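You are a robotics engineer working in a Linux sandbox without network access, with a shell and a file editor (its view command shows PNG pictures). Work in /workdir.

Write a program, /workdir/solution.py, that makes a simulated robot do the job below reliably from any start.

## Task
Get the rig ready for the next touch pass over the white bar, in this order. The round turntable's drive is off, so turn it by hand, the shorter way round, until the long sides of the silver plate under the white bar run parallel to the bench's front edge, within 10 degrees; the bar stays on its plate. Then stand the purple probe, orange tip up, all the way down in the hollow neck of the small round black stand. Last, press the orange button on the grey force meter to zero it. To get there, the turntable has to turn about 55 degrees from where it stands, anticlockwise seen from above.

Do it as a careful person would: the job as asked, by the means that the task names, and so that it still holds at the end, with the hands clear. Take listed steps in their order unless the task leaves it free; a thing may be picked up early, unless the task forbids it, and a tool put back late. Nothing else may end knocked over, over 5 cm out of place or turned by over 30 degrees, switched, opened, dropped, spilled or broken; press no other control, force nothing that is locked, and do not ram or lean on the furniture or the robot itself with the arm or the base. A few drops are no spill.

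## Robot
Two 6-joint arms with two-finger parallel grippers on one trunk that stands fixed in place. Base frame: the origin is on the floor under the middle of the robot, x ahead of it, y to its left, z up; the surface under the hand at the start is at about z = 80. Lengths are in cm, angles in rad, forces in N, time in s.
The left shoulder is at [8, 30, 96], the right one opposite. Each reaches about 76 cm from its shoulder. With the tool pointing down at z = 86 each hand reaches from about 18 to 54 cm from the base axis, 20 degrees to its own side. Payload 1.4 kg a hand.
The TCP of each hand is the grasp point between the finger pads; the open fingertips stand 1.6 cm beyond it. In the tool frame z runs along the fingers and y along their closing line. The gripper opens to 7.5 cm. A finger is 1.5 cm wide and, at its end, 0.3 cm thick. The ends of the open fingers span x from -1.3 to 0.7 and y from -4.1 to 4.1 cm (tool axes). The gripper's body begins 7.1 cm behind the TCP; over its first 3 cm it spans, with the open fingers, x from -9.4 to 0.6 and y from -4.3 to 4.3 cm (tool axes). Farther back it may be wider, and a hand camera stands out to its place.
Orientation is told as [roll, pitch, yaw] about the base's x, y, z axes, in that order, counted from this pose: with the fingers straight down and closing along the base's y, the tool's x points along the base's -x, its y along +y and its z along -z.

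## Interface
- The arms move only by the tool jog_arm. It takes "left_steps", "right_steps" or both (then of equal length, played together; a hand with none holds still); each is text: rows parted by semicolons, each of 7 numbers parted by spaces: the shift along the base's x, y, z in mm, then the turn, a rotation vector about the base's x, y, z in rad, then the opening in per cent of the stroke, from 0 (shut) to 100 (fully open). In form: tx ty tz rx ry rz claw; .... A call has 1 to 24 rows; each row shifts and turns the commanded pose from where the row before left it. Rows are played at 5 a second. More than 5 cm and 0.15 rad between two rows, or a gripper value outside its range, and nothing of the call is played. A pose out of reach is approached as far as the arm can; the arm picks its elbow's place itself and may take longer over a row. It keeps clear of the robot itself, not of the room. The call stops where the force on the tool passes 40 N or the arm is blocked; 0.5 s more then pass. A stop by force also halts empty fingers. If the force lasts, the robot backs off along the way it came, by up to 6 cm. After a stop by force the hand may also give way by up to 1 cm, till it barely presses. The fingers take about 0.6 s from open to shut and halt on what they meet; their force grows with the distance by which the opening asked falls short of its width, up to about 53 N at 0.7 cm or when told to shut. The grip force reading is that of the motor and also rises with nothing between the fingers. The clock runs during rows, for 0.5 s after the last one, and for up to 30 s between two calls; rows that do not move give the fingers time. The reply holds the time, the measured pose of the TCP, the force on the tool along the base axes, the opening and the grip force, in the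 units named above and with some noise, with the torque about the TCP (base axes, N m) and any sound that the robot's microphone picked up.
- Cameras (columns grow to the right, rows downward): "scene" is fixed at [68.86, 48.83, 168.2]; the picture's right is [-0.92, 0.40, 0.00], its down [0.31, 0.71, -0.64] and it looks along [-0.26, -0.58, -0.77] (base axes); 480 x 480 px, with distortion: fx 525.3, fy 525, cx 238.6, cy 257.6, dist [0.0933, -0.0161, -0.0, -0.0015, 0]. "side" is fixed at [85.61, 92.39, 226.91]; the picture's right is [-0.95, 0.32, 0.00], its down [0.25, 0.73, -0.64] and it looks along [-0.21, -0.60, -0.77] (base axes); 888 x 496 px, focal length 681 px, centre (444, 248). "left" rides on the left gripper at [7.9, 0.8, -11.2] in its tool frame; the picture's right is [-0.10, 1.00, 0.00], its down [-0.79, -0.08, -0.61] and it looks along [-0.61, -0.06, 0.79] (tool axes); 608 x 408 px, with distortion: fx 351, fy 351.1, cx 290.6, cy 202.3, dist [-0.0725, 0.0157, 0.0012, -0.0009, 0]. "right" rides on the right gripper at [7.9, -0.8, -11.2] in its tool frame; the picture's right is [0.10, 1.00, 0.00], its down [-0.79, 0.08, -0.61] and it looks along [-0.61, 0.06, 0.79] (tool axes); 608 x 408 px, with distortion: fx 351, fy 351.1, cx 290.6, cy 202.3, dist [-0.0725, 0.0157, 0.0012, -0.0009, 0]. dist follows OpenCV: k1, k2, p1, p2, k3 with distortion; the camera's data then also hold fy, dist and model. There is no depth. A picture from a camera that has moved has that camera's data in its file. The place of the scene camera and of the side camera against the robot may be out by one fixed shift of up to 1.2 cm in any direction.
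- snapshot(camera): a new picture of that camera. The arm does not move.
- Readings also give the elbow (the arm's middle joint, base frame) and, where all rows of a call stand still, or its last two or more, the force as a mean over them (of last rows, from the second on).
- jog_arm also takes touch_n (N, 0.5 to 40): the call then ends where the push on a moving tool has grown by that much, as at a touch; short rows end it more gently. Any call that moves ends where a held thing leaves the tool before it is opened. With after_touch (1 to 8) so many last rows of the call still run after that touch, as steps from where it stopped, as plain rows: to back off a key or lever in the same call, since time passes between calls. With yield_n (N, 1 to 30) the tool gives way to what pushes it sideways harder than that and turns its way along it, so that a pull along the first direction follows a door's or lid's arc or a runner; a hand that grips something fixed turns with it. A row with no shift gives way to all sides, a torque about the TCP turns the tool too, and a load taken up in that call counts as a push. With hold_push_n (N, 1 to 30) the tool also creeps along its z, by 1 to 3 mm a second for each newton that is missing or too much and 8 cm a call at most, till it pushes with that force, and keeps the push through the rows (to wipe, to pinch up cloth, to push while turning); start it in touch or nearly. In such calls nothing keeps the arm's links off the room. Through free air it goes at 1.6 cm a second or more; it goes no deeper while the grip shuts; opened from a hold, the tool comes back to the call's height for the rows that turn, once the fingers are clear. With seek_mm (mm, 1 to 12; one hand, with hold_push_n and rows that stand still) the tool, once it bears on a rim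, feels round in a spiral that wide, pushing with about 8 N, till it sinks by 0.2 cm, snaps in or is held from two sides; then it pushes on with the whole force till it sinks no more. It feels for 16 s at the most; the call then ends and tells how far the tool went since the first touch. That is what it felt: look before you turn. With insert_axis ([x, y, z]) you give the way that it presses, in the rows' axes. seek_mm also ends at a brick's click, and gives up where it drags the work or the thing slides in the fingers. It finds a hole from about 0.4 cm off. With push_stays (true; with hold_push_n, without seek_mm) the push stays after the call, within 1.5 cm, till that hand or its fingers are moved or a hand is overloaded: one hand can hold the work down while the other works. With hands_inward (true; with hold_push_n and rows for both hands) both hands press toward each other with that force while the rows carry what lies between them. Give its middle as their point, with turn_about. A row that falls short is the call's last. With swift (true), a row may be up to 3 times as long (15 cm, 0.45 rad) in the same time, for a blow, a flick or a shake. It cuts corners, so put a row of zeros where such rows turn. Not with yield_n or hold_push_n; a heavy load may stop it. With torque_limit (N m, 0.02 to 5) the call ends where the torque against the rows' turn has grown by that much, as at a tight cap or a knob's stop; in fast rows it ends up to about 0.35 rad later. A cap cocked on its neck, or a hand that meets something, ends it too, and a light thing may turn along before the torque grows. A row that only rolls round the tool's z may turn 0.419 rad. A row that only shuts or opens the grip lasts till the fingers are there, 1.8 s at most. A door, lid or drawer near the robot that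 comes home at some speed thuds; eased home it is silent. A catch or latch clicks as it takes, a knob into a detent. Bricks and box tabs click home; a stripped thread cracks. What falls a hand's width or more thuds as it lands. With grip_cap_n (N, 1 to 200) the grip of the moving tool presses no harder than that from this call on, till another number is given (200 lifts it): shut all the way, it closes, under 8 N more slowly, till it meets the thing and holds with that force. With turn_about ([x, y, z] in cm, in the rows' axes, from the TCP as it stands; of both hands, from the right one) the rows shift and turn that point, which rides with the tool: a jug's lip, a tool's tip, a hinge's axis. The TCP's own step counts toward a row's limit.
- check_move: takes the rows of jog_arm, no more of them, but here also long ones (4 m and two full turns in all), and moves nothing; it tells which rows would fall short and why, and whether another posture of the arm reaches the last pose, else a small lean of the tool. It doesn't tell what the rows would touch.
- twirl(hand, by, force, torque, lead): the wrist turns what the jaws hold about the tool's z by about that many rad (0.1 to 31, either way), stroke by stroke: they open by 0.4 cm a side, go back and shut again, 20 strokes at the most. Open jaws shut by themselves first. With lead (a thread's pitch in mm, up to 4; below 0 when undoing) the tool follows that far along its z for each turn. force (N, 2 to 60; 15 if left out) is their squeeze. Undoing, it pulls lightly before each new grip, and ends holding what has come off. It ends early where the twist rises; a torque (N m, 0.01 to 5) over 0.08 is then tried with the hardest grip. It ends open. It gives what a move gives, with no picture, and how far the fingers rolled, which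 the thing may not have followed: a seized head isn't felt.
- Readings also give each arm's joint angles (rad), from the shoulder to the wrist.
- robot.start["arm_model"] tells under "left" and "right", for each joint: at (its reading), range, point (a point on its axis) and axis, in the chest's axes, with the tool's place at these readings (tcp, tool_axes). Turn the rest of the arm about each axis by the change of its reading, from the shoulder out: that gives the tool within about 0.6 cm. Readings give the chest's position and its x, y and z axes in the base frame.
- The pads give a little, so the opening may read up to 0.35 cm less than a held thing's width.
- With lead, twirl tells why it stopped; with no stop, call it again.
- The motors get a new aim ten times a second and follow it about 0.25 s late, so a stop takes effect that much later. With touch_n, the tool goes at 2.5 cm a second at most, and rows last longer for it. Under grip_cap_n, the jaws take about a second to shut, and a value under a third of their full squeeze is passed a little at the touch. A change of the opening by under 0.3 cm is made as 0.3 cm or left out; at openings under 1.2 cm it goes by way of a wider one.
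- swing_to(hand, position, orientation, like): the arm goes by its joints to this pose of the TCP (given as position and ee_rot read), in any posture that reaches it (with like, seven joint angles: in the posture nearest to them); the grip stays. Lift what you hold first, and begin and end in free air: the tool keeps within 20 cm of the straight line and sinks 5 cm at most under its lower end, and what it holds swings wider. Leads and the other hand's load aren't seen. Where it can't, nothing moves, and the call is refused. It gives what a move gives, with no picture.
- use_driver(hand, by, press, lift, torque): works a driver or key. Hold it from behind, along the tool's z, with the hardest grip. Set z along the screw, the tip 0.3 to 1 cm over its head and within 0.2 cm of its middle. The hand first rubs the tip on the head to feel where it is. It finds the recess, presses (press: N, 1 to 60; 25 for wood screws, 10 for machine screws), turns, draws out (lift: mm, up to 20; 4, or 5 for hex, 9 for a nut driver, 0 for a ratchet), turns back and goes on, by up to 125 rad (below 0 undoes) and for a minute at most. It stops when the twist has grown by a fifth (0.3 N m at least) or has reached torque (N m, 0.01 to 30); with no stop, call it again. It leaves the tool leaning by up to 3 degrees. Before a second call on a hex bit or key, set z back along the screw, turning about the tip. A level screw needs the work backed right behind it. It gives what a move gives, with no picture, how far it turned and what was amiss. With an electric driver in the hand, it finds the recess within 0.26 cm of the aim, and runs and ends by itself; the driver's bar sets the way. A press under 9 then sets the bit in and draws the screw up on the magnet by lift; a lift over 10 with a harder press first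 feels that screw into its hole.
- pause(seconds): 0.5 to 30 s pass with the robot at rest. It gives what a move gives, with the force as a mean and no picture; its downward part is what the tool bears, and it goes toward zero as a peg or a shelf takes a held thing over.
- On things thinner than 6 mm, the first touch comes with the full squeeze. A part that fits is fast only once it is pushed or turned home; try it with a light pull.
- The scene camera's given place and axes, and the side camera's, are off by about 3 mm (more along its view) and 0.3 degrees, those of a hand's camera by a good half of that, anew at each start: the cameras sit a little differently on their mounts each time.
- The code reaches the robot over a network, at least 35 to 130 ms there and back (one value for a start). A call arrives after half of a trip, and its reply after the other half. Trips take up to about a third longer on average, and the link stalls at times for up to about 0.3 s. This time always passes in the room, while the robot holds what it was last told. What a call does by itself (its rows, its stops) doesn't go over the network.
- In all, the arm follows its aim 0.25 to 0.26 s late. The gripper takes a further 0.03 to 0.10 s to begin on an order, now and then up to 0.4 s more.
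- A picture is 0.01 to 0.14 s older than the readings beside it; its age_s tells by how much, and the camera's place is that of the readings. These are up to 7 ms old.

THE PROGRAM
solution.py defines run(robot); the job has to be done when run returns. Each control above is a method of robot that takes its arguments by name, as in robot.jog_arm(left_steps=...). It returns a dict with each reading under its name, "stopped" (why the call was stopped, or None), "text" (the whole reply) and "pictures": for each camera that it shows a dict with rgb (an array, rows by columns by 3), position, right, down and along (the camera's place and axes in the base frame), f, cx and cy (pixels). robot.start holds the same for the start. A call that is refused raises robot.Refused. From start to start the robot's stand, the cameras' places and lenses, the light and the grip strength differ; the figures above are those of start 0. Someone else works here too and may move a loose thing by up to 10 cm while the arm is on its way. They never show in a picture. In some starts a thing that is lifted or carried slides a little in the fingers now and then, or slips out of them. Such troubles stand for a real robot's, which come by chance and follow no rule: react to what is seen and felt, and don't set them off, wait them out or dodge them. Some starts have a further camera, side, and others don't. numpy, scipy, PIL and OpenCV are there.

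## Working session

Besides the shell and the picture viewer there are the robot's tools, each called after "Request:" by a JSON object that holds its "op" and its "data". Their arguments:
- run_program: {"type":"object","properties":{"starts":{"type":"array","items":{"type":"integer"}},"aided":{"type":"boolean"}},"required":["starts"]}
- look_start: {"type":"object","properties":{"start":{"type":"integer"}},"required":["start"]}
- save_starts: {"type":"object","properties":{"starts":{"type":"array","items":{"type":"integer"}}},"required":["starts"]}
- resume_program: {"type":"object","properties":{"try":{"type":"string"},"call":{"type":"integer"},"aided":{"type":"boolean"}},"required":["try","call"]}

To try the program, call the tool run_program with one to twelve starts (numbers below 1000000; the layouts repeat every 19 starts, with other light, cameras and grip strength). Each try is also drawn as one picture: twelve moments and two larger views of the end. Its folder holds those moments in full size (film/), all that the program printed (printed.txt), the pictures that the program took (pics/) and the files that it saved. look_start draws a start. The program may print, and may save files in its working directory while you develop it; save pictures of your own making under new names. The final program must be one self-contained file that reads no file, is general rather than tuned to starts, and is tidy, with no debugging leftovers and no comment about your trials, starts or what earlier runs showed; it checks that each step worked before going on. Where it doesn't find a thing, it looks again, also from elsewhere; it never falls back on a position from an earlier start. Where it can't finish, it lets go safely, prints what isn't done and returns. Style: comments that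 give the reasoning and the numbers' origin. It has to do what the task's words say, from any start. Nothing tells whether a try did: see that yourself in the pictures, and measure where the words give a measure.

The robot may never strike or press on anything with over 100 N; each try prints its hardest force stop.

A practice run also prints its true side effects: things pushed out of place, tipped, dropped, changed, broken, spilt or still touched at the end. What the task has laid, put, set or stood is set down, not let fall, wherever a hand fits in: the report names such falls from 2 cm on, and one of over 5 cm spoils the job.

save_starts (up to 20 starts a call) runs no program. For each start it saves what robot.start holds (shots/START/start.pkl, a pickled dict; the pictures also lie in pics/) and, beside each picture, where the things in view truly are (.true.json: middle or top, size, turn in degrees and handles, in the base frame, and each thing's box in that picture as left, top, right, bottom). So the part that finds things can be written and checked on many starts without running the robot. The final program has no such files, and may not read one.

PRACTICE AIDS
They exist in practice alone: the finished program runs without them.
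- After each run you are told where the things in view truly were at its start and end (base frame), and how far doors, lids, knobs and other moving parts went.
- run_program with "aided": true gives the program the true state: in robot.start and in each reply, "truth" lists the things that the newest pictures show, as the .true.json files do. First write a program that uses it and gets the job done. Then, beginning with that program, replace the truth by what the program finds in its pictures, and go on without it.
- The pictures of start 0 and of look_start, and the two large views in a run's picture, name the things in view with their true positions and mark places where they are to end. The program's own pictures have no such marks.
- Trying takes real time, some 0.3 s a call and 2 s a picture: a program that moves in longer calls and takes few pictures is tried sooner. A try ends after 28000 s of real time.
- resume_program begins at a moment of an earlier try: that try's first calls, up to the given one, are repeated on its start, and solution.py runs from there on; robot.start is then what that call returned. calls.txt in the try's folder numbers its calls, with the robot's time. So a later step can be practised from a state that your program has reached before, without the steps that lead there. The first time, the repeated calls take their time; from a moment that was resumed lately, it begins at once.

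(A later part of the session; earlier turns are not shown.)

```bash
cd /workdir; cat src/p5_arm.py src/p6_room.py
```

```text
# ---------------------------------------------------------------- the arms
# Link sizes and joint ranges are those of robot.start["arm_model"].

UPPER_ARM, FOREARM, WRIST_LINK = 26.4, np.array([-6, 0, 24.5]), 7.4
WRIST_TO_TCP = np.array([4.4, 0, 16.625])
ELBOW_CRANK = np.arctan2(-FOREARM[0], FOREARM[2])
# The elbow is kept 0.36 rad short of straight: any straighter, and the hand sinks by 3 cm.
JOINT_LOW = np.array([-2.58, -1.535, ELBOW_CRANK + 0.36, -1.535, -1.535, -2.059])
JOINT_HIGH = np.array([2.58, 2.059, 3.054, 1.535, 1.535, 2.059])
DOWN = np.diag([-1.0, 1.0, -1.0])  # tool axes with the fingers straight down
FINGERTIP = np.array([0.65, 0, 1.6])  # the corner that is lowest when the hand leans
CAMERA = np.array([7.9, 0, -11.2])
STROKE = 7.5


class Slipped(Failed):
    """The probe has left the fingers."""


def tool_axes(bearing, lean):
    """Fingers leaning from straight down toward a bearing, the camera behind them."""
    return about(2, bearing) @ about(1, -lean) @ DOWN


def placed(axes, point, at):
    """The hand pose that puts a point of the tool frame at a place."""
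    return Pose(at - axes @ point, axes)


def inverse(base, pose):
    """The joint angles for a hand pose; one beyond reach gives a straight elbow."""
    wrist = pose.at - pose.axes @ WRIST_TO_TCP - base
    swing = heading(wrist)
    axes = about(2, -swing) @ pose.axes
    yaw = np.arcsin(np.clip(axes[1, 2], -1, 1))
    pitch = np.arctan2(axes[0, 2], axes[2, 2]) % (2 * np.pi)
    roll = heading((about(1, pitch) @ about(0, -yaw)).T @ axes[:, 0])
    out = length(flat(wrist)) - 2 - WRIST_LINK * np.sin(pitch)
    up = wrist[2] - WRIST_LINK * np.cos(pitch)
    fore = length(FOREARM)
    bend = np.arccos(np.clip((out ** 2 + up ** 2 - UPPER_ARM ** 2 - fore ** 2) / (2 * UPPER_ARM * fore), -1, 1))
    shoulder = np.arctan2(out, up) - np.arctan2(fore * np.sin(bend), UPPER_ARM + fore * np.cos(bend))
    elbow = bend + ELBOW_CRANK
    return np.array([swing, shoulder, elbow, pitch - shoulder - elbow, yaw, roll])


def forward(base, joints):
    """The hand's pose, and the places of the shoulder, the elbow and the wrist's two hinges."""
    axes = about(2, joints[0])
    points = [base + axes @ (2 * X)]
    for angle, part in zip(joints[1:4], (UPPER_ARM * Z, FOREARM, WRIST_LINK * Z)):
        axes = axes @ about(1, angle)
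        points.append(points[-1] + axes @ part)
    axes = axes @ about(0, -joints[4]) @ about(2, joints[5])
    return Pose(points[-1] + axes @ WRIST_TO_TCP, axes), np.array(points)


class Arm:
    """One arm, with its poses corrected for what the wrist's three joints read wrong.

    Moves are sent as steps from the measured pose, so the sag is carried along.
    """

    def __init__(self, link, name):
        self.link, self.name = link, name
        self.side = 1 if name == "left" else -1
        self.told_base = self.base = np.array([6, 30 * self.side, 96.0])
        self.home = inverse(self.base, link.hands[name])
        self.offsets = np.zeros(6)  # true joint angles less the readings
        self.excess = np.zeros(3)  # what was sent in vain against something that the hand touches
        self.claw = 100
        self.held = None  # the probe's pose in the tool frame

    @property
    def pose(self):
        return self.pose_at(inverse(self.told_base, self.link.hands[self.name]) + self.offsets)

    @property
    def width(self):
        return self.link.widths[self.name]

    def joints(self, pose):
        return inverse(self.base, pose)

    def pose_at(self, joints):
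        return forward(self.base, joints)[0]

    def learn(self, thing, level):
        """Correct the wrist so that the `level` axes of a thing just seen come out horizontal.

        Returns the thing's pose as it then appears.
        """
        before = self.pose
        joints = self.joints(before)
        hinges = [turn_between(before.axes, self.pose_at(joints + 0.01 * e).axes) / 0.01 for e in np.eye(6)[3:]]
        directions = thing.axes.T[level]
        slope = np.cross(directions, Z) @ np.transpose(hinges)
        # The 0.05 weighs a degree of error in the picture against 4.5 degrees in the joints.
        self.offsets[3:] -= slope.T @ np.linalg.solve(slope @ slope.T + 0.05 * np.eye(len(level)), directions[:, 2])
        # In the start pose the fingertips lie within millimetres of their reading, however they lean.
        told, turned = (forward(self.told_base, self.home + offsets)[0] for offsets in (0, self.offsets))
        self.base = self.told_base + told.at - turned.at
        return compose(self.pose, relative(before, thing))

    def ease(self, *poses):
        """The least distance in rad of any joint from its limit, over these poses."""
        joints = np.array([self.joints(pose) for pose in poses]) - self.offsets
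        return np.minimum(joints - JOINT_LOW, JOINT_HIGH - joints).min()

    def spheres(self, joints, opening=None):
        """Balls (x, y, z, radius) that enclose the arm; the two fingertips come first."""
        pose, (_, elbow, pitch, yaw) = forward(self.base, joints)
        half = (self.width if opening is None else opening) / 2
        fingers = ((-0.2, half + 0.2, 0.9, 1.0), (-2.0, half + 0.3, -3.5, 2.6),
                   (-2.0, half / 2 + 1.5, -8.5, 3.4), (-7.0, half / 2 + 1.5, -8.5, 3.4))
        balls = [(x, side * y, z, radius) for x, y, z, radius in fingers for side in (1, -1)]
        balls += [(-4.4, 0, -13, 4), (3.5, 0, -12, 1.8), (*CAMERA, 2.4)]  # motor, camera arm, camera
        if self.held is not None:
            balls += [(*(self.held.at + s * self.held.axes[:, 2]), PROBE_RADIUS) for s in np.linspace(0.8, 13.2, 6)]
        balls = np.array(balls)
        balls[:, :3] = pose.at + balls[:, :3] @ pose.axes.T
        links = np.vstack([np.linspace(elbow, pitch, 5), yaw])
        return np.vstack([balls, np.column_stack([links, np.full(len(links), 4.2)])])

    def play(self, steps):
        """Send rows of shift and turn. Tells whether all of them were played."""
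        rows = [" ".join(f"{v:.4f}" for v in (*10 * step[:3], *step[3:], self.claw)) for step in steps]
        stopped = self.link.jog(self.name, rows)
        if self.held is not None and ("left the tool" in (stopped or "") or self.width < 0.7):
            self.held = None
            raise Slipped("the probe slipped out of the fingers")
        if stopped:
            self.excess = np.zeros(3)  # after a stop the command starts anew from the measured pose
        return not stopped

    def glide(self, way, speed=3.5):
        """Follow way(0) to way(1) at up to `speed` cm a row. The arm is springy, so ease in and out."""
        for count in range(1, 25):
            k = np.arange(count + 1) / count
            told = [forward(self.told_base, self.joints(way(s)) - self.offsets)[0] for s in k * k * (3 - 2 * k)]
            steps = np.array([(*(b.at - a.at), *turn_between(a.axes, b.axes)) for a, b in zip(told, told[1:])])
            jerks = np.diff(steps[:, :3], axis=0, prepend=0, append=0)
            if length(steps[:, :3]).max() < speed and length(steps[:, 3:]).max() < 0.14 and length(jerks).max() < 1:
                return self.play(steps)
        return self.glide(lambda s: way(s / 2), speed) and self.glide(lambda s: way((1 + s) / 2), speed)

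    def line(self, goal):
        start = self.pose
        spin = turn_between(start.axes, goal.axes)
        return self.glide(lambda s: Pose(start.at + s * (goal.at - start.at), turn(s * spin) @ start.axes), 2.0)

    def shift(self, by):
        return self.line(shifted(self.pose, by))

    def miss(self, goal):
        """The shift that brings the working point, fingertip or probe's butt, to where `goal` has it."""
        now, point = self.pose, FINGERTIP if self.held is None else self.held.at
        return goal.at - now.at + (goal.axes - now.axes) @ point

    def settle(self, goal, tolerance, tries):
        """Go to a pose and send what friction left undone, till the reading agrees."""
        for _ in range(tries):
            aligned = length(turn_between(self.pose.axes, goal.axes)) < 0.02
            if aligned and length(self.miss(goal)) < tolerance:
                break
            if not (self.shift(self.miss(goal)) if aligned else self.line(goal)):
                raise Failed(f"the {self.name} arm was stopped on its way")

    def lower(self, goal, push, beyond, step, exact=np.inf):
        """Sink to the pose where a touch is due, and up to `beyond` past it. Tells whether it touched.

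        The force readings are mostly friction, so a touch is told from the hand
        falling behind its orders; it ends `push` cm behind. Every step also sends
        the sideways error, since a pressed arm creeps outward, and the hand barely
        sinks while that error is over `exact`.
        """
        for _ in range(60):
            before, miss = self.pose.at, self.miss(goal)
            sink = step if length(flat(miss)) < exact else step / 4
            if miss[2] > beyond or not self.shift(flat(miss) - sink * Z):
                break
            moved = self.pose.at - before
            self.excess = self.excess + flat(miss) - sink * Z - moved if -moved[2] < 0.6 * sink else np.zeros(3)
            # Friction alone can swallow 1.1 cm where the joints turn back.
            if -moved[2] < 0.3 * step and -self.excess[2] > (push if miss[2] > -0.8 else max(push, 1.4)):
                return True
        return False

    def relax(self, share=1.0):
        """Take back that share of the push."""
        back, self.excess = -share * self.excess, (1 - share) * self.excess
        if length(back) > 0.05:
            self.shift(back)

    def rise(self, height):
        """Go straight up; friction swallows part of it, so by the reading."""
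        top = self.pose.at[2] + height
        self.relax()
        for _ in range(3):
            missing = top - self.pose.at[2]
            if missing > 0.2 * height:
                self.shift(missing * Z)

    def grip(self, opening):
        """Open to so many cm; 0 shuts with full force."""
        self.claw = 100 * opening / STROKE
        self.play(np.zeros((4, 6)))


# ---------------------------------------------------------------- looking and getting about

HANDS = ("left", "right")


class Link:
    """The robot and its newest readings."""

    def __init__(self, robot):
        self.robot = robot
        self.clicks = 0
        self.note(robot.start)
        self.pictures = dict(robot.start["pictures"])  # good until an arm moves
        self.fixed = [name for name in ("scene", "side") if name in self.pictures]
        self.mounts = {name: relative(self.hands[name], camera_pose(self.picture(name))) for name in HANDS}

    def note(self, reading):
        self.hands = {name: Pose(np.array(reading[name + "_position"], float),
                                 Rotation.from_euler("xyz", reading[name + "_ee_rot"]).as_matrix() @ DOWN)
                      for name in HANDS}
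        self.widths = {name: reading[name + "_width"] for name in HANDS}
        self.clicks += "click" in str(reading.get("heard", ""))

    def jog(self, hand, rows):
        reading = self.robot.jog_arm(**{hand + "_steps": ";".join(rows)})
        self.note(reading)
        self.pictures = {}
        return reading["stopped"]

    def picture(self, camera):
        if camera not in self.pictures:
            self.pictures[camera] = self.robot.snapshot(camera=camera)["pictures"][camera]
        return self.pictures[camera]

    def hand_picture(self, name):
        """The arm may have crept since its last reading; the camera's place tells where to."""
        self.hands[name] = hand_for(self.mounts[name], camera_pose(self.picture(name)))
        return self.picture(name)


class Room:
    """Where things were last seen, and ways for the arms between them."""

    def __init__(self, robot):
        self.link = Link(robot)
        self.arms = [Arm(self.link, name) for name in HANDS]
        self.parked = set()
        self.table = self.stand = None
        self.probe_stands = False

    def other(self, arm):
        return self.arms[1 - self.arms.index(arm)]

    def hand_view(self, arm):
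        """The hand's picture, less what its fingers and the probe in them hide."""
        picture = self.link.hand_picture(arm.name)
        hand = arm.pose
        view = View(picture, compose(hand, self.link.mounts[arm.name]), on_hand=True)
        hulls = [grid([-9.4, 1.2], [-5.5, 5.5], [-6.7, -9.5]).reshape(-1, 3)]
        half = arm.width / 2 + 0.1  # the pads give, so the opening reads small
        # A finger's corners, as (x, z, thickness), from the tip to the root.
        corners = ((0.75, 1.7, 0.3), (-1.3, 1.7, 0.3), (0.75, -4.5, 2.2), (0.75, -7.1, 2.4), (-9.4, -7.1, 2.4))
        for side in (1, -1):
            hulls.append(np.array([(x, side * (half + y), z) for x, z, thick in corners for y in (0, thick)]))
        if arm.held is not None:
            arm.held = find_held_probe(view, hand, arm.held) or arm.held
            ring = (PROBE_RADIUS + 0.05) * toward(rad(np.arange(0, 360, 20)))
            hulls.append(arm.held.at + np.vstack([ring, ring + PROBE_LENGTH * Z]) @ arm.held.axes.T)
        for points in hulls:
            view.hide(hand.at + points @ hand.axes.T)
        return view

    def hand_look(self, arm, finder, level=UPRIGHT):
        """Find a thing with the hand's camera and correct the wrist by its tilt.

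        A fit leans toward its guess, so a large correction is followed by a second fit.
        """
        for _ in range(3):
            found = finder(self.hand_view(arm))
            if found is None:
                return None
            tilt = length(found.axes[2, level])
            found = arm.learn(found, level)
            if tilt < rad(2):
                break
        return found

    def fixed_look(self, finder):
        for camera in self.link.fixed:
            picture = self.link.picture(camera)
            found = finder(View(picture, camera_pose(picture), on_hand=False))
            if found is not None:
                return found
        return None

    def locate(self, name, finder, spots, distance, level=UPRIGHT):
        """Ask the fixed cameras, again with the arms drawn back, then look with a free hand."""
        found = self.fixed_look(finder)
        free = [arm for arm in self.arms if arm.held is None]
        if found is None and not self.parked.issuperset(free):
            for arm in free:
                self.park(arm)
            found = self.fixed_look(finder)
        for spot in spots:
            for arm in sorted(free, key=lambda arm: length(spot - arm.base)):
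                if found is None and self.face(arm, spot, distance):
                    found = self.hand_look(arm, finder, level)
                    break
        if found is None:
            raise Failed(f"the {name} was not found")
        return found

    def face(self, arm, spot, distance):
        """Go to the steepest pose that has the spot in the free part of the hand's picture, if any."""
        sight = unit(np.array([-0.38, 0, 0.93]))  # in the tool frame, just past the fingertips
        for lean in rad(np.arange(10, 61, 5)):
            pose = placed(tool_axes(heading(spot - arm.base), lean), CAMERA + distance * sight, spot)
            # Until the wrist is corrected, the hand may be 3 cm from where it reads.
            if arm.ease(pose) > 0.1 and self.clearance(arm, arm.joints(pose)) > 3:
                self.travel(arm, pose)
                return True
        return False

    def clearance(self, arm, joints, opening=None, apart_from=()):
        """The arm's least distance from things; "fingertips", "bench", "stand" and "other" can be left out."""
        balls = arm.spheres(joints, opening)[2 if "fingertips" in apart_from else 0:]
        at, radii = balls[:, :3], balls[:, 3]
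        # Keep over the bench by the stand's height, since someone may have moved the stand.
        gaps = [] if "bench" in apart_from else [at[:, 2] - BENCH - STAND_TOP]

        def obstacle(sideways, top):
            gaps.append(np.hypot(np.maximum(sideways, 0), np.maximum(at[:, 2] - top, 0)))

        def post(middle, radius, top):
            obstacle(length(flat(at - middle)) - radius, top)

        if self.table is None:
            obstacle(58 - at[:, 0], DISC_TOP + RIDGE_TOP)  # the back of the bench is still unknown
        else:
            post(self.table.at, DISC_RADIUS, DISC_TOP)
            post(self.table.at - PLATE_SHIFT * self.table.axes[:, 1], np.hypot(*PLATE_HALF), DISC_TOP + RIDGE_TOP)
            # The meter and the controller flank the turntable; their knobs stand 8.5 cm high.
            offset = at - self.table.at
            obstacle(np.hypot(np.maximum(-21 - offset[:, 0], 0), np.maximum(20 - abs(offset[:, 1]), 0)), BENCH + 8.5)
        if self.stand is not None and "stand" not in apart_from:
            post(self.stand.at, STAND_RADIUS, BENCH + BRIM_TOP)
            post(self.stand.at, NECK_RADIUS, BENCH + (WELL_FLOOR + PROBE_LENGTH if self.probe_stands else STAND_TOP))
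        if "other" not in apart_from:
            other = self.other(arm)
            others = other.spheres(other.joints(other.pose))
            gaps.append(np.min(length(at[:, None] - others[:, :3]) - others[:, 3], 1))
        return np.min(np.array(gaps) - radii)

    def travel(self, arm, goal):
        """Go to a pose, the other arm out of the way."""
        if self.other(arm).held is None:
            self.park(self.other(arm))
        self.parked.discard(arm)
        self.swing(arm, goal)

    def park(self, arm):
        """Up and out beside the shoulder, clear of the bench and of the other arm."""
        if arm not in self.parked:
            self.swing(arm, Pose(np.array([34, 43 * arm.side, 98.0]), tool_axes(rad(25) * arm.side, rad(15))))
            self.parked.add(arm)

    def swing(self, arm, goal):
        """Go by the joints, raising the shoulder at both ends as far as the room needs."""
        arm.relax()
        first, last = arm.joints(arm.pose), arm.joints(goal)
        needed = min(2.5, self.clearance(arm, first) - 0.3, self.clearance(arm, last) - 0.3)
        for lift in (0, 0.1, 0.2, 0.35, 0.5, 0.7):
            raised = lift * np.eye(6)[1]
            stops = [first, first - raised, last - raised, last] if lift else [first, last]
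            legs = list(zip(stops, stops[1:]))
            # 0.04 rad are under 3 cm at the fingertips.
            checks = np.vstack([np.linspace(a, b, int(np.abs(b - a).max() / 0.04) + 2) for a, b in legs])
            if all(self.clearance(arm, joints) >= needed for joints in checks):
                if not all(arm.glide(lambda s: arm.pose_at(a + s * (b - a))) for a, b in legs):
                    raise Failed(f"the {arm.name} arm was stopped on its way")
                return
        raise Failed(f"there is no clear way for the {arm.name} arm")
```

```bash
cd /workdir; cat src/p7_turn.py src/p8_probe.py
```

```text
# ---------------------------------------------------------------- step 1: the turntable
# Posts and wires stand right under the disc, so the rim is not pinched. Shut fingers
# drag the bare half of the disc instead, and never come near the plate or the bar.

TOLD_TURN = rad(55)
DRAG_RADIUS = 8.0  # 2.4 cm inside the rim
BARE_HALF = rad(55)  # so far round from the bare half's middle, the plate's corners are 3 cm away


def plate_heading(table):
    return heading(table.axes[:, 0])


def turn_left(room, goal):
    """What the disc still has to turn, the shorter way round."""
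    return wrap(goal - plate_heading(room.table), np.pi)


def locate_table(room):
    spots = [np.array([75, y, DISC_TOP + 2]) for y in (0, 20, -20)]  # across the back of the bench
    return room.locate("turntable", find_table, spots, 36)


def turn_table(room):
    room.table = locate_table(room)
    room.stand = room.fixed_look(find_stand)  # if in view, to keep the arm off it
    # The task's "about 55 degrees" checks the measured edge, and stands in where it is hidden.
    goal = plate_heading(room.table) + TOLD_TURN
    edge = room.fixed_look(find_front_edge)
    if edge is not None and abs(wrap(edge - goal, np.pi)) < rad(10):
        goal = edge
    for stroke in range(6):
        if abs(turn_left(room, goal)) < rad(3 + stroke):  # well inside the 10 degrees allowed
            return
        drag_disc(room, goal)
        room.table = room.fixed_look(lambda view: find_turned_table(view, room.table)) or locate_table(room)
    if abs(turn_left(room, goal)) > rad(9):
        raise Failed(f"the plate is still {np.degrees(abs(turn_left(room, goal))):.0f} degrees off")


def on_disc(table, axes, phase, height=0):
    """The hand's pose with its fingertip over the drag circle, at that heading from the middle."""
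    return placed(axes, FINGERTIP, table.at + DRAG_RADIUS * toward(phase) + height * Z)


def over_disc(table, axes, phase):
    """Where a stroke is approached from: drawn back as well as up, which needs no more reach."""
    return shifted(on_disc(table, axes, phase, 6), -3 * unit(flat(axes[:, 2])))


def plan_drag(room, tables, angle):
    """The arm, its axes and the phase at which to touch the disc; `tables` has the disc as each arm sees it."""
    options = []
    starts = heading(room.table.axes[:, 1]) + span(BARE_HALF - rad(14), rad(5))
    # The disc trails the fingertip by a sixth of the way and some 10 degrees of play.
    way = 1.2 * angle + np.copysign(rad(10), angle)
    for arm, start, lean in itertools.product(room.arms, starts, rad(np.arange(45, 81, 5))):
        table, phases = tables.get(arm, room.table), start + np.linspace(0, way, 3)
        axes = tool_axes(heading(table.at + DRAG_RADIUS * toward(phases[1]) - arm.base), lean)
        eases = [arm.ease(*(on_disc(table, axes, phase, height) for height in (-1, 3))) for phase in phases]
        # A stroke across the arm's line is the surest: pressing then can't turn the disc.
        skew = abs(wrap(phases[1] - heading(arm.base - table.at)))
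        if min(eases[:2]) > 0.05:  # a stroke that reaches half way is still of use
            options.append((min(*eases, 0.2) - 0.15 * skew - 0.1 * lean, arm, table, axes, start))
    for _, arm, table, axes, start in sorted(options, key=lambda option: -option[0]):
        if room.clearance(arm, arm.joints(on_disc(table, axes, start, 2)), 0, ("fingertips", "bench", "other")) > 0.5:
            return arm, axes, start
    raise Failed("the turntable is out of reach")


def see_disc(room, arm):
    """The disc where this hand sees it; its turn is known better from the fixed camera."""
    for distance in (32, 38):
        if room.face(arm, room.table.at + 2 * Z, distance):
            seen = room.hand_look(arm, lambda view: find_table_near(view, room.table))
            if seen is not None:
                return Pose(seen.at, room.table.axes)
    return room.table


def drag_disc(room, goal):
    """One touch of the disc: drag it as far toward the goal as that touch allows."""
    tables = {}
    # A look corrects the arm's reach by up to 4 cm, after which the other arm may be the better one.
    while True:
        arm, axes, start = plan_drag(room, tables, turn_left(room, goal))
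        if arm in tables:
            break
        tables[arm] = see_disc(room, arm)
    table = tables[arm]
    room.travel(arm, over_disc(table, axes, start))
    arm.grip(0)
    arm.settle(on_disc(table, axes, start, 3), 0.6, 2)
    # So far out the arm gives 1.2 N a cm; the disc needs 2 N, and at 4 cm the arm counts as blocked.
    touching = arm.lower(on_disc(table, axes, start), 2.2, 3.0, 0.6)
    level = arm.pose.at[2]
    for _ in range(8 if touching else 0):
        angle = np.clip(turn_left(room, goal), -rad(30), rad(30))
        tip = arm.pose.at + arm.pose.axes @ FINGERTIP - table.at
        if (abs(angle) < rad(2) or arm.ease(on_disc(table, axes, heading(tip) + angle)) < 0.03
                or abs(wrap(heading(tip) - heading(room.table.axes[:, 1]))) > BARE_HALF
                or abs(length(flat(tip)) - DRAG_RADIUS) > 1.6 or arm.pose.at[2] < level - 1.2):
            break
        played = arm.glide(lambda s: on_disc(table, axes, heading(tip) + s * angle), 0.6)
        seen = room.fixed_look(lambda view: find_turned_table(view, room.table))
        if seen is None or not played:
            break
        room.table = seen
    arm.rise(2)
    arm.shift(5 * Z - 4 * unit(flat(axes[:, 2])))


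# ---------------------------------------------------------------- step 2: the probe
# The probe is taken from its tip's side with the fingers leaning some 35 degrees.
# Held upright, the hand then leans down to it and the camera looks along it from
# above, so one picture holds both the butt and the stand's mouth.

OPENING = 4.0  # 1.2 cm of room on either side of the probe
# Drawn back by these (tool axes), the hand sees all of what it is about to touch.
HOVER, CLOSE = np.array([2.5, 0, -10.5]), np.array([0.8, 0, -3.4])
EASY = 0.04  # rad that a plan leaves to every joint's limit
Grasp = namedtuple("Grasp", "arm held lay")  # lay: where to put it down for a better grip, or None


def bench_spots(room):
    """Places on the free strip of the bench in front of the instruments, the middle ones first."""
    return [flat(room.table.at) + np.array([-34, y, BENCH]) for y in (11, -11, 0, 22, -22, 36, -36)]


def lays(room):
    """Poses in which the probe could be laid down, well away from the stand."""
    spots = [spot for spot in bench_spots(room)[:5] if length(flat(spot - room.stand.at)) > 14]
    return [Pose(spot + PROBE_RADIUS * Z - PROBE_LENGTH / 2 * along, axes_along(along, -Z))
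            for spot in spots for along in toward(rad(np.arange(0, 360, 30)))]


def held_pose(lean, sense=1, grip=GRIP_POINT):
    """The probe in the tool frame when it and the fingertips both rest on the bench."""
    along = sense * np.array([np.cos(lean), 0, -np.sin(lean)])
    down = np.array([np.sin(lean), 0, np.cos(lean)])
    return Pose(FINGERTIP - PROBE_RADIUS * down - grip * along, axes_along(along, down))


def grip_pose(held, probe):
    """The hand's pose that takes a lying probe so; like that of a held one, its x points down."""
    return hand_for(held, Pose(probe.at, axes_along(probe.axes[:, 2], -Z)))


def over_mouth(stand, held, bearing, height):
    """The hand's pose with the probe on the stand's axis and its butt so far over the mouth."""
    # Only the near sides of the butt and the mouth show, which makes the butt seem 0.15 cm too near.
    butt = stand.at + (STAND_TOP + height) * Z - 0.15 * toward(bearing)
    return hand_for(held, Pose(butt, axes_along(Z, toward(bearing))))


def backed(pose, by):
    return shifted(pose, pose.axes @ by)


def pick_ease(room, arm, held, probe):
    """How comfortably the arm reaches a lying probe with that grip; below 0 it can't."""
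    pose = grip_pose(held, probe)
    ease = arm.ease(pose, backed(pose, HOVER), shifted(pose, 8 * Z))
    if ease > 0 and room.clearance(arm, arm.joints(pose), OPENING, ("bench", "other")) < 0:
        return -0.01
    return ease


def plan_insertion(room, arm, held):
    """The best (ease, bearing of the hand, pose to see the whole stand from)."""
    options, now = [], arm.joints(arm.pose)
    for bearing, side in itertools.product(rad(np.arange(-180, 180, 10)), (1, -1)):
        low, high = (over_mouth(room.stand, held, bearing, z) for z in (WELL_FLOOR - STAND_TOP, 4))
        # 4 cm back and 6 cm aside, the stand shows beside the probe and the fingers.
        lookout = shifted(high, -4 * toward(bearing) + 6 * side * toward(bearing + np.pi / 2))
        ease = arm.ease(low, high, lookout)
        options.append((min(ease, 0.35) - 0.02 * length(arm.joints(lookout) - now), ease, bearing, lookout, low))
    for _, ease, bearing, lookout, low in sorted(options, key=lambda option: -option[0]):
        if ease < 0 or room.clearance(arm, arm.joints(low), 1.6, ("bench", "stand", "other")) > 1:
            return ease, bearing, lookout
    return -1, None, None


def plan_grasp(room, probe):
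    """A grip that goes straight on to the stand, else one that lays the probe better first."""
    grips = [(arm, held_pose(rad(lean)), 0.004 * abs(lean - 35)) for arm in room.arms for lean in (28, 35, 42)]
    limits = [min(plan_insertion(room, arm, held)[0], 0.35) for arm, held, _ in grips]

    def direct(pose):
        return max(((min(pick_ease(room, arm, held, pose), limit) - cost, Grasp(arm, held, None))
                    for (arm, held, cost), limit in zip(grips, limits)), key=lambda option: option[0])

    ease, grasp = direct(probe)
    if ease > EASY:
        return grasp
    if max(limits) <= EASY:
        raise Failed("the stand is out of reach")
    targets = [(lay, direct(lay)[0]) for lay in lays(room)]
    options = []
    for arm, lean, sense, grip in itertools.product(room.arms, (5, 20, 35, 50), (1, -1), (GRIP_POINT, 4.0)):
        held = held_pose(rad(lean), sense, grip)
        ease = pick_ease(room, arm, held, probe)
        for lay, gain in targets if ease > EASY else ():
            both = min(ease, pick_ease(room, arm, held, lay))
            if both > EASY:
                # Easy now and easy afterward, gripped near the middle and carried a short way.
                worth = min(both, 0.25) + gain + 0.05 * grip - 0.003 * length(lay.at - probe.at)
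                options.append((worth, Grasp(arm, held, lay)))
    if not options:
        raise Failed("the probe is out of reach")
    return max(options, key=lambda option: option[0])[1]


def pick_up(room):
    """Takes the probe; returns the grasp that holds it."""
    probe = None
    for _ in range(6):
        probe = probe or room.locate("probe", find_lying_probe, bench_spots(room), 28, LYING)
        arm, held, _ = grasp = plan_grasp(room, probe)
        room.travel(arm, backed(grip_pose(held, probe), HOVER))
        arm.grip(OPENING)
        before, probe = probe, room.hand_look(arm, find_lying_probe, LYING)
        # Someone may have moved it meanwhile; the cameras themselves differ by up to 3 cm.
        if probe is None or length(probe.at - before.at) > 3.5 or probe.axes[:, 2] @ before.axes[:, 2] < 0.96:
            continue
        arm.settle(backed(grip_pose(held, probe), CLOSE), 0.5, 2)
        before, probe = probe, room.hand_look(arm, find_lying_probe, LYING)
        if probe is not None and length(probe.at - before.at) < 2:
            arm.settle(shifted(grip_pose(held, probe), 1.5 * Z), 0.3, 3)
            arm.lower(grip_pose(held, probe), 0.5, 0.4, 0.5)
            arm.relax(0.5)
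            arm.grip(0)
            if 1.1 < arm.width < 1.9:  # the probe is 1.5 cm thick
                arm.held = held
                arm.rise(4)
                return grasp
            arm.grip(OPENING)
        arm.rise(8)
        probe = None
    raise Failed("the probe could not be gripped")


def lay_down(room, arm, lay=None):
    """Set the held probe down on the bench, by default where that is easiest, and let go."""
    def comfort(lay):
        pose = hand_for(arm.held, lay)
        return min(arm.ease(pose, shifted(pose, 8 * Z)), 0.3) - 0.1 * lay.axes[0, 2]  # best with its tip to the robot

    goal = hand_for(arm.held, lay or max(lays(room), key=comfort))
    room.travel(arm, shifted(goal, 7 * Z))
    arm.settle(shifted(goal, 3 * Z), 0.6, 2)
    arm.lower(goal, 0.7, 3, 0.5)
    arm.relax(0.5)
    arm.held = None
    arm.grip(OPENING)
    arm.rise(8)


def approach_stand(room, arm):
    """Bring the probe beside the stand and see it from there. Returns the hand's bearing, or None."""
    room.hand_view(arm)  # for how the probe really sits
    for _ in range(5):
        ease, bearing, lookout = plan_insertion(room, arm, arm.held)
        # With under 4.5 cm standing out of the fingers, it would have to drop into the neck.
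        if ease < 0.02 or length(arm.held.at - FINGERTIP) < 4.5:
            return None
        room.travel(arm, lookout)
        seen = room.hand_look(arm, find_stand)
        # Where someone has moved the stand, the plan is made anew.
        still = seen is not None and length(flat(seen.at - room.stand.at)) < 3.5
        room.stand = seen or room.locate("stand", find_stand, bench_spots(room), 28)
        if still:
            return bearing
    raise Failed("the holding hand does not see the stand")


def insert(room, arm, bearing):
    """Lower the probe into the neck. Tells whether it went in."""
    def over(height):
        return shifted(over_mouth(room.stand, arm.held, bearing, height), aim)

    def depth():
        return room.stand.at[2] + STAND_TOP - compose(arm.pose, arm.held).at[2]

    def sees_mouth(height):
        arm.settle(over(height), 0.25, 4)
        seen = find_mouth(room.hand_view(arm), room.stand)
        room.stand = seen or room.stand
        return seen is not None

    # The neck is only 0.2 cm wider than the probe all round, about what the arm scatters by.
    # So look again on the way down; on meeting the rim, lift and try a little to one side.
    aim = np.zeros(3)
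    for tap in range(9 if sees_mouth(3.0) else 0):
        if not sees_mouth(1.3):
            break
        if not arm.lower(over(0), 0.5, 0.8, 0.3, exact=0.1):
            arm.lower(over(WELL_FLOOR - STAND_TOP), 1.0, 1.5, 0.7)
        # Stuck higher up, it would fall more than 1.5 cm or topple.
        if depth() > STAND_TOP - WELL_FLOOR - 1.5:
            return True
        arm.rise(depth() + 2.2)
        aim = 0.08 * np.sqrt(tap) * toward(bearing + np.pi + 2.4 * (tap - 1))  # a sunflower spiral covers evenly
    arm.rise(depth() + 4)
    return False


def release(room, arm, bearing):
    """Open, and back away from the standing probe."""
    arm.relax(0.7)
    arm.held, room.probe_stands = None, True
    arm.grip(OPENING + 0.5)
    arm.shift(-5.5 * toward(bearing) + 1.5 * Z)
    arm.rise(3)


def probe_is_home(room, arm):
    """Whether some camera shows it seated: the hand's, a fixed one, or the hand's from farther back."""
    def seated(view):
        return find_seated_probe(view, room.stand)

    room.probe_stands = True  # it may be, so keep clear of it
    room.probe_stands = bool(seated(room.hand_view(arm)) or room.fixed_look(seated)
                             or room.face(arm, room.stand.at + 7 * Z, 32) and seated(room.hand_view(arm)))
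    return room.probe_stands


def stand_probe(room):
    trouble = "the probe would not go into the stand"
    for _ in range(8):
        room.stand = room.locate("stand", find_stand, bench_spots(room), 28)
        bearing = None
        try:
            arm, _, lay = pick_up(room)
            for _ in range(0 if lay else 4):
                bearing = approach_stand(room, arm)
                if bearing is None:
                    break
                if insert(room, arm, bearing):
                    release(room, arm, bearing)
                    break
            if arm.held is not None:
                lay_down(room, arm, lay)
                continue
        except Slipped as slip:
            trouble = str(slip)
            if bearing is None:
                continue
            release(room, arm, bearing)  # lost near the neck, it may have dropped in
        if probe_is_home(room, arm):
            return
    raise Failed(trouble)
```

```bash
cd /workdir; cat src/p9_run.py src/harness.py; ls src/x; cat src/x/e5.py; cat dev/show.py
```

```text
# ---------------------------------------------------------------- step 3: the meter

def plan_press(room, button):
    """The arm and the steepest axes that reach the button, the hand clear of the standing probe."""
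    options = []
    for arm, lean, skew in itertools.product(room.arms, rad(np.arange(35, 66, 5)), span(rad(31), rad(15))):
        axes = tool_axes(heading(button.at - arm.base) + skew, lean)
        pose = placed(axes, FINGERTIP, button.at)
        ease = arm.ease(shifted(pose, -2 * Z), shifted(pose, 7 * Z), backed(pose, HOVER))
        if ease > 0.02 and room.clearance(arm, arm.joints(shifted(pose, 5 * Z)), 0, ("bench", "other")) > 1.5:
            options.append((min(ease, 0.35) - 0.5 * lean - 0.1 * abs(skew), arm, axes))
    if not options:
        raise Failed("the orange button is out of reach")
    return max(options, key=lambda option: option[0])[1:]


def zero_meter(room):
    spots = [flat(room.table.at) + np.array([-14, y, BUTTON_TOP]) for y in (-30, -42, -20, 30)]  # beside the turntable
    for _ in range(4):
        button = room.locate("orange button", find_button, spots, 26)
        arm, axes = plan_press(room, button)
        room.travel(arm, backed(placed(axes, FINGERTIP, button.at), HOVER))
        arm.grip(0)
        # Its neighbours are 4.4 cm away: press only what the hand has seen from close by.
        button = find_button_near(room.hand_view(arm), button)
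        if button is None:
            continue
        arm.settle(backed(placed(axes, FINGERTIP, button.at), CLOSE), 0.5, 2)
        button = find_button_near(room.hand_view(arm), button)
        clicks = room.link.clicks
        if button is not None:
            goal = placed(axes, FINGERTIP, button.at)
            arm.settle(shifted(goal, 1.5 * Z), 0.25, 3)
            arm.lower(goal, 1.8, 2.5, 0.5)  # 1.8 cm behind is about 6 N, twice what the button's spring takes
        arm.rise(7)
        if room.link.clicks > clicks:
            return
    raise Failed("the orange button did not click")


# ---------------------------------------------------------------- the job

def run(robot):
    room = Room(robot)
    steps = [("turn the turntable", turn_table), ("stand the probe", stand_probe), ("zero the meter", zero_meter)]
    for index, (_, step) in enumerate(steps):
        try:
            step(room)
        except (Failed, robot.Refused) as reason:
            # The steps have to come in order, so the later ones stay undone too.
            print(f"Not done: {', '.join(name for name, _ in steps[index:])} ({reason}).")
            break
    else:
        print("Done: plate parallel to the front edge, probe in its stand, meter zeroed.")
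    for arm in room.arms:
        try:
            if arm.held is not None:
                lay_down(room, arm)
            room.park(arm)
        except (Failed, robot.Refused) as reason:
            print(f"The {arm.name} hand could not be drawn back ({reason}).")


# ======== DEV HARNESS ========
import pickle as _pk, time as _tm, traceback as _tb, sys as _sys
np.set_printoptions(precision=2, suppress=True, linewidth=200)
_LOG = open('log.txt', 'w'); _S = dict(n=0, truth=None, fits=[], room=None, t=0)
def _say(*a): print(*a, file=_LOG, flush=True)
def _tr(where):
    t = {x['name']: x for x in (_S['truth'] or [])}; o = ''
    if 'turntable' in t and 'drag' in where: o += ' ang %.1f' % t['turntable']['now']
    if 'drag' not in where and 'zero' not in where:
        if 'touch probe' in t and 'rubber tip' in t:
            c = np.array(t['touch probe']['centre']); d = unit(np.array(t['rubber tip']['centre']) - c); o += ' butt %s tilt %s dir %.0f' % (c - 6.4 * d, t['touch probe']['tilt'], np.degrees(heading(d)))
        if 'probe stand' in t: o += ' st %s' % t['probe stand']['centre'][:2]
    if 'tare button' in t and t['tare button']['now'] > .01: o += ' BTN %.2f' % t['tare button']['now']
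    return o
_note = Link.note
def _note2(self, reading): self.reading = reading; _S['truth'] = reading.get('truth'); _note(self, reading)
Link.note = _note2
_jog = Link.jog
def _jog2(self, hand, rows):
    r = _jog(self, hand, rows); d = self.reading; _S['n'] += 1
    tot = np.sum([[float(v) for v in x.split()] for x in rows], 0)
    st = [f.name for f in _tb.extract_stack()[:-1] if f.name not in ('play', 'glide', 'line', 'shift', '_jog2', '<genexpr>', 'swing')][-2:]
    arm = _S['room'].arms[hand == 'right']
    t = {x['name']: x for x in (_S['truth'] or [])}
    if st[0] in ('insert', 'sees_mouth') and arm.held is not None and all(k in t for k in ('touch probe', 'rubber tip', 'probe stand')):
        F = about(2, heading(arm.pose.axes[:, 2])); c = np.array(t['touch probe']['centre']); b = c - 6.4 * unit(np.array(t['rubber tip']['centre']) - c)
        _say('%3d t%.0f %s %-12s cmd%s est%s true%s tilt %s%s' % (_S['n'], d['t'], hand[0], '.'.join(st), tot[:3] / 10 @ F, (compose(arm.pose, arm.held).at - _S['room'].stand.at - STAND_TOP * Z) @ F, (b - np.r_[t['probe stand']['centre'][:2], 85.5]) @ F, t['touch probe']['tilt'], ' STOP ' + r if r else ''))
        return r
    _say('%3d t%.0f %s %-20s n%-2d d%s -> %s w%.1f%s%s%s' % (_S['n'], d['t'], hand[0], '.'.join(st), len(rows), tot[:3] / 10, arm.pose.at, d[hand + '_width'], _tr('.'.join(st)), ' HEARD ' + str(d['heard']) if 'heard' in d else '', ' STOP ' + r if r else ''))
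    return r
Link.jog = _jog2
_picture = Link.picture
def _picture2(self, camera):
    new = camera not in self.pictures; p = _picture(self, camera); _S['n'] += new
    if 'tag' not in p:
        p['tag'] = '%03d_%s' % (_S['n'], camera); _pk.dump(dict(pic=p, cam=camera, read={k: x for k, x in self.reading.items() if k not in ('pictures', 'text')}), open('s%s.pkl' % p['tag'], 'wb'))
    return p
Link.picture = _picture2
_vinit = View.__init__
def _vinit2(self, picture, camera, on_hand): _vinit(self, picture, camera, on_hand); self.tag = picture.get('tag')
View.__init__ = _vinit2
_rinit = Room.__init__
def _rinit2(self, robot): _S['room'] = self; _rinit(self, robot)
Room.__init__ = _rinit2
_learn = Arm.learn
def _learn2(self, thing, level):
    r = _learn(self, thing, level); _say('    learn %s off %s -> %s' % (self.name[0], np.degrees(self.offsets[3:]).round(1), r.at)); return r
Arm.learn = _learn2
_fit = View.fit
def _fit2(self, shape, guess, slack, reach):
    m = _fit(self, shape, guess, slack, reach); _S['fits'].append((shape.__name__, m)); return m
View.fit = _fit2
_ALL = []
def _wrap(name):
    f = globals()[name]
    def g(view, *a):
        _S['fits'] = []; t = _tm.time(); r = f(view, *a); last = _S['fits'][-1][0] if _S['fits'] else None
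        fits = sorted([x for x in _S['fits'] if x[0] == last], key=lambda x: -x[1].hits); other = max([x[1] for x in _S['fits'] if x[0] != last], key=lambda m: m.hits, default=None)
        d = r if not isinstance(r, Pose) else '%s z%s x%.1f' % (r.at, r.axes[:, 2], np.degrees(heading(r.axes[:, 0])))
        _say('    %s %s: %s [%s]%s %.1fs' % (name, view.tag, d, ' '.join('%d/%d' % (m.hits, m.seen) for _, m in fits[:2]), ' stand %s %d/%d' % (other.pose.at, other.hits, other.seen) if other else '', _tm.time() - t))
        _ALL.append(dict(name=name, tag=view.tag, cam=(view.eye, view.axes), args=[tuple(x) for x in a], clear=np.packbits(view.clear), ok=r is not None, best=(fits[0][0], tuple(fits[0][1].pose), fits[0][1][1:]) if fits else None)); _pk.dump(_ALL, open('fits.pkl', 'wb'))
        return r
    globals()[name] = g
for _n in [n for n in list(globals()) if n.startswith('find_')]: _wrap(_n)
e1.py
e2.py
e3.py
e4.py
e5.py
def run(robot):
    room = Room(robot); room.table = locate_table(room); room.stand = room.locate("stand", find_stand, bench_spots(room), 28)
    for _ in range(3):
        try: arm, _, lay = pick_up(room); bearing = approach_stand(room, arm); break
        except Slipped: print('slip')
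    rubs = [0]; rub = Arm.rise
    def rub2(self, *a): rubs[0] += 1; rub(self, *a)
    Arm.rise = rub2
    good = [b for b in rad(np.arange(-180, 180, 10)) if arm.ease(*(over_mouth(room.stand, arm.held, b, z) for z in (-4.7, 4))) > 0.15]
    out = []
    for k in range(6):
        if k:
            bearing = good[(k - 1) * (len(good) - 1) // 4]
            room.travel(arm, over_mouth(room.stand, arm.held, bearing, 4))
        rubs[0] = 0; ok = insert(room, arm, bearing); out.append('%.0f:%s%d' % (np.degrees(bearing), 'ok' if ok else 'FAIL', rubs[0]))
        _say('RESULT', out[-1])
        if ok: arm.rise(8.5)
    print(arm.name, *out)
from L import *
size=int(sys.argv[3]) if len(sys.argv)>3 else 400
ims=[draw(v,globals()[f['best'][0]],Pose(*f['best'][1]),size,text=v.tag+' %d/%d'%f['best'][2][:2]) for r in sys.argv[1].split(',') for v,f in runfits(r,sys.argv[2]) if f['best']]
mont(ims,'/workdir/v/a.png',min(len(ims),1600//size),gamma=.7)
```

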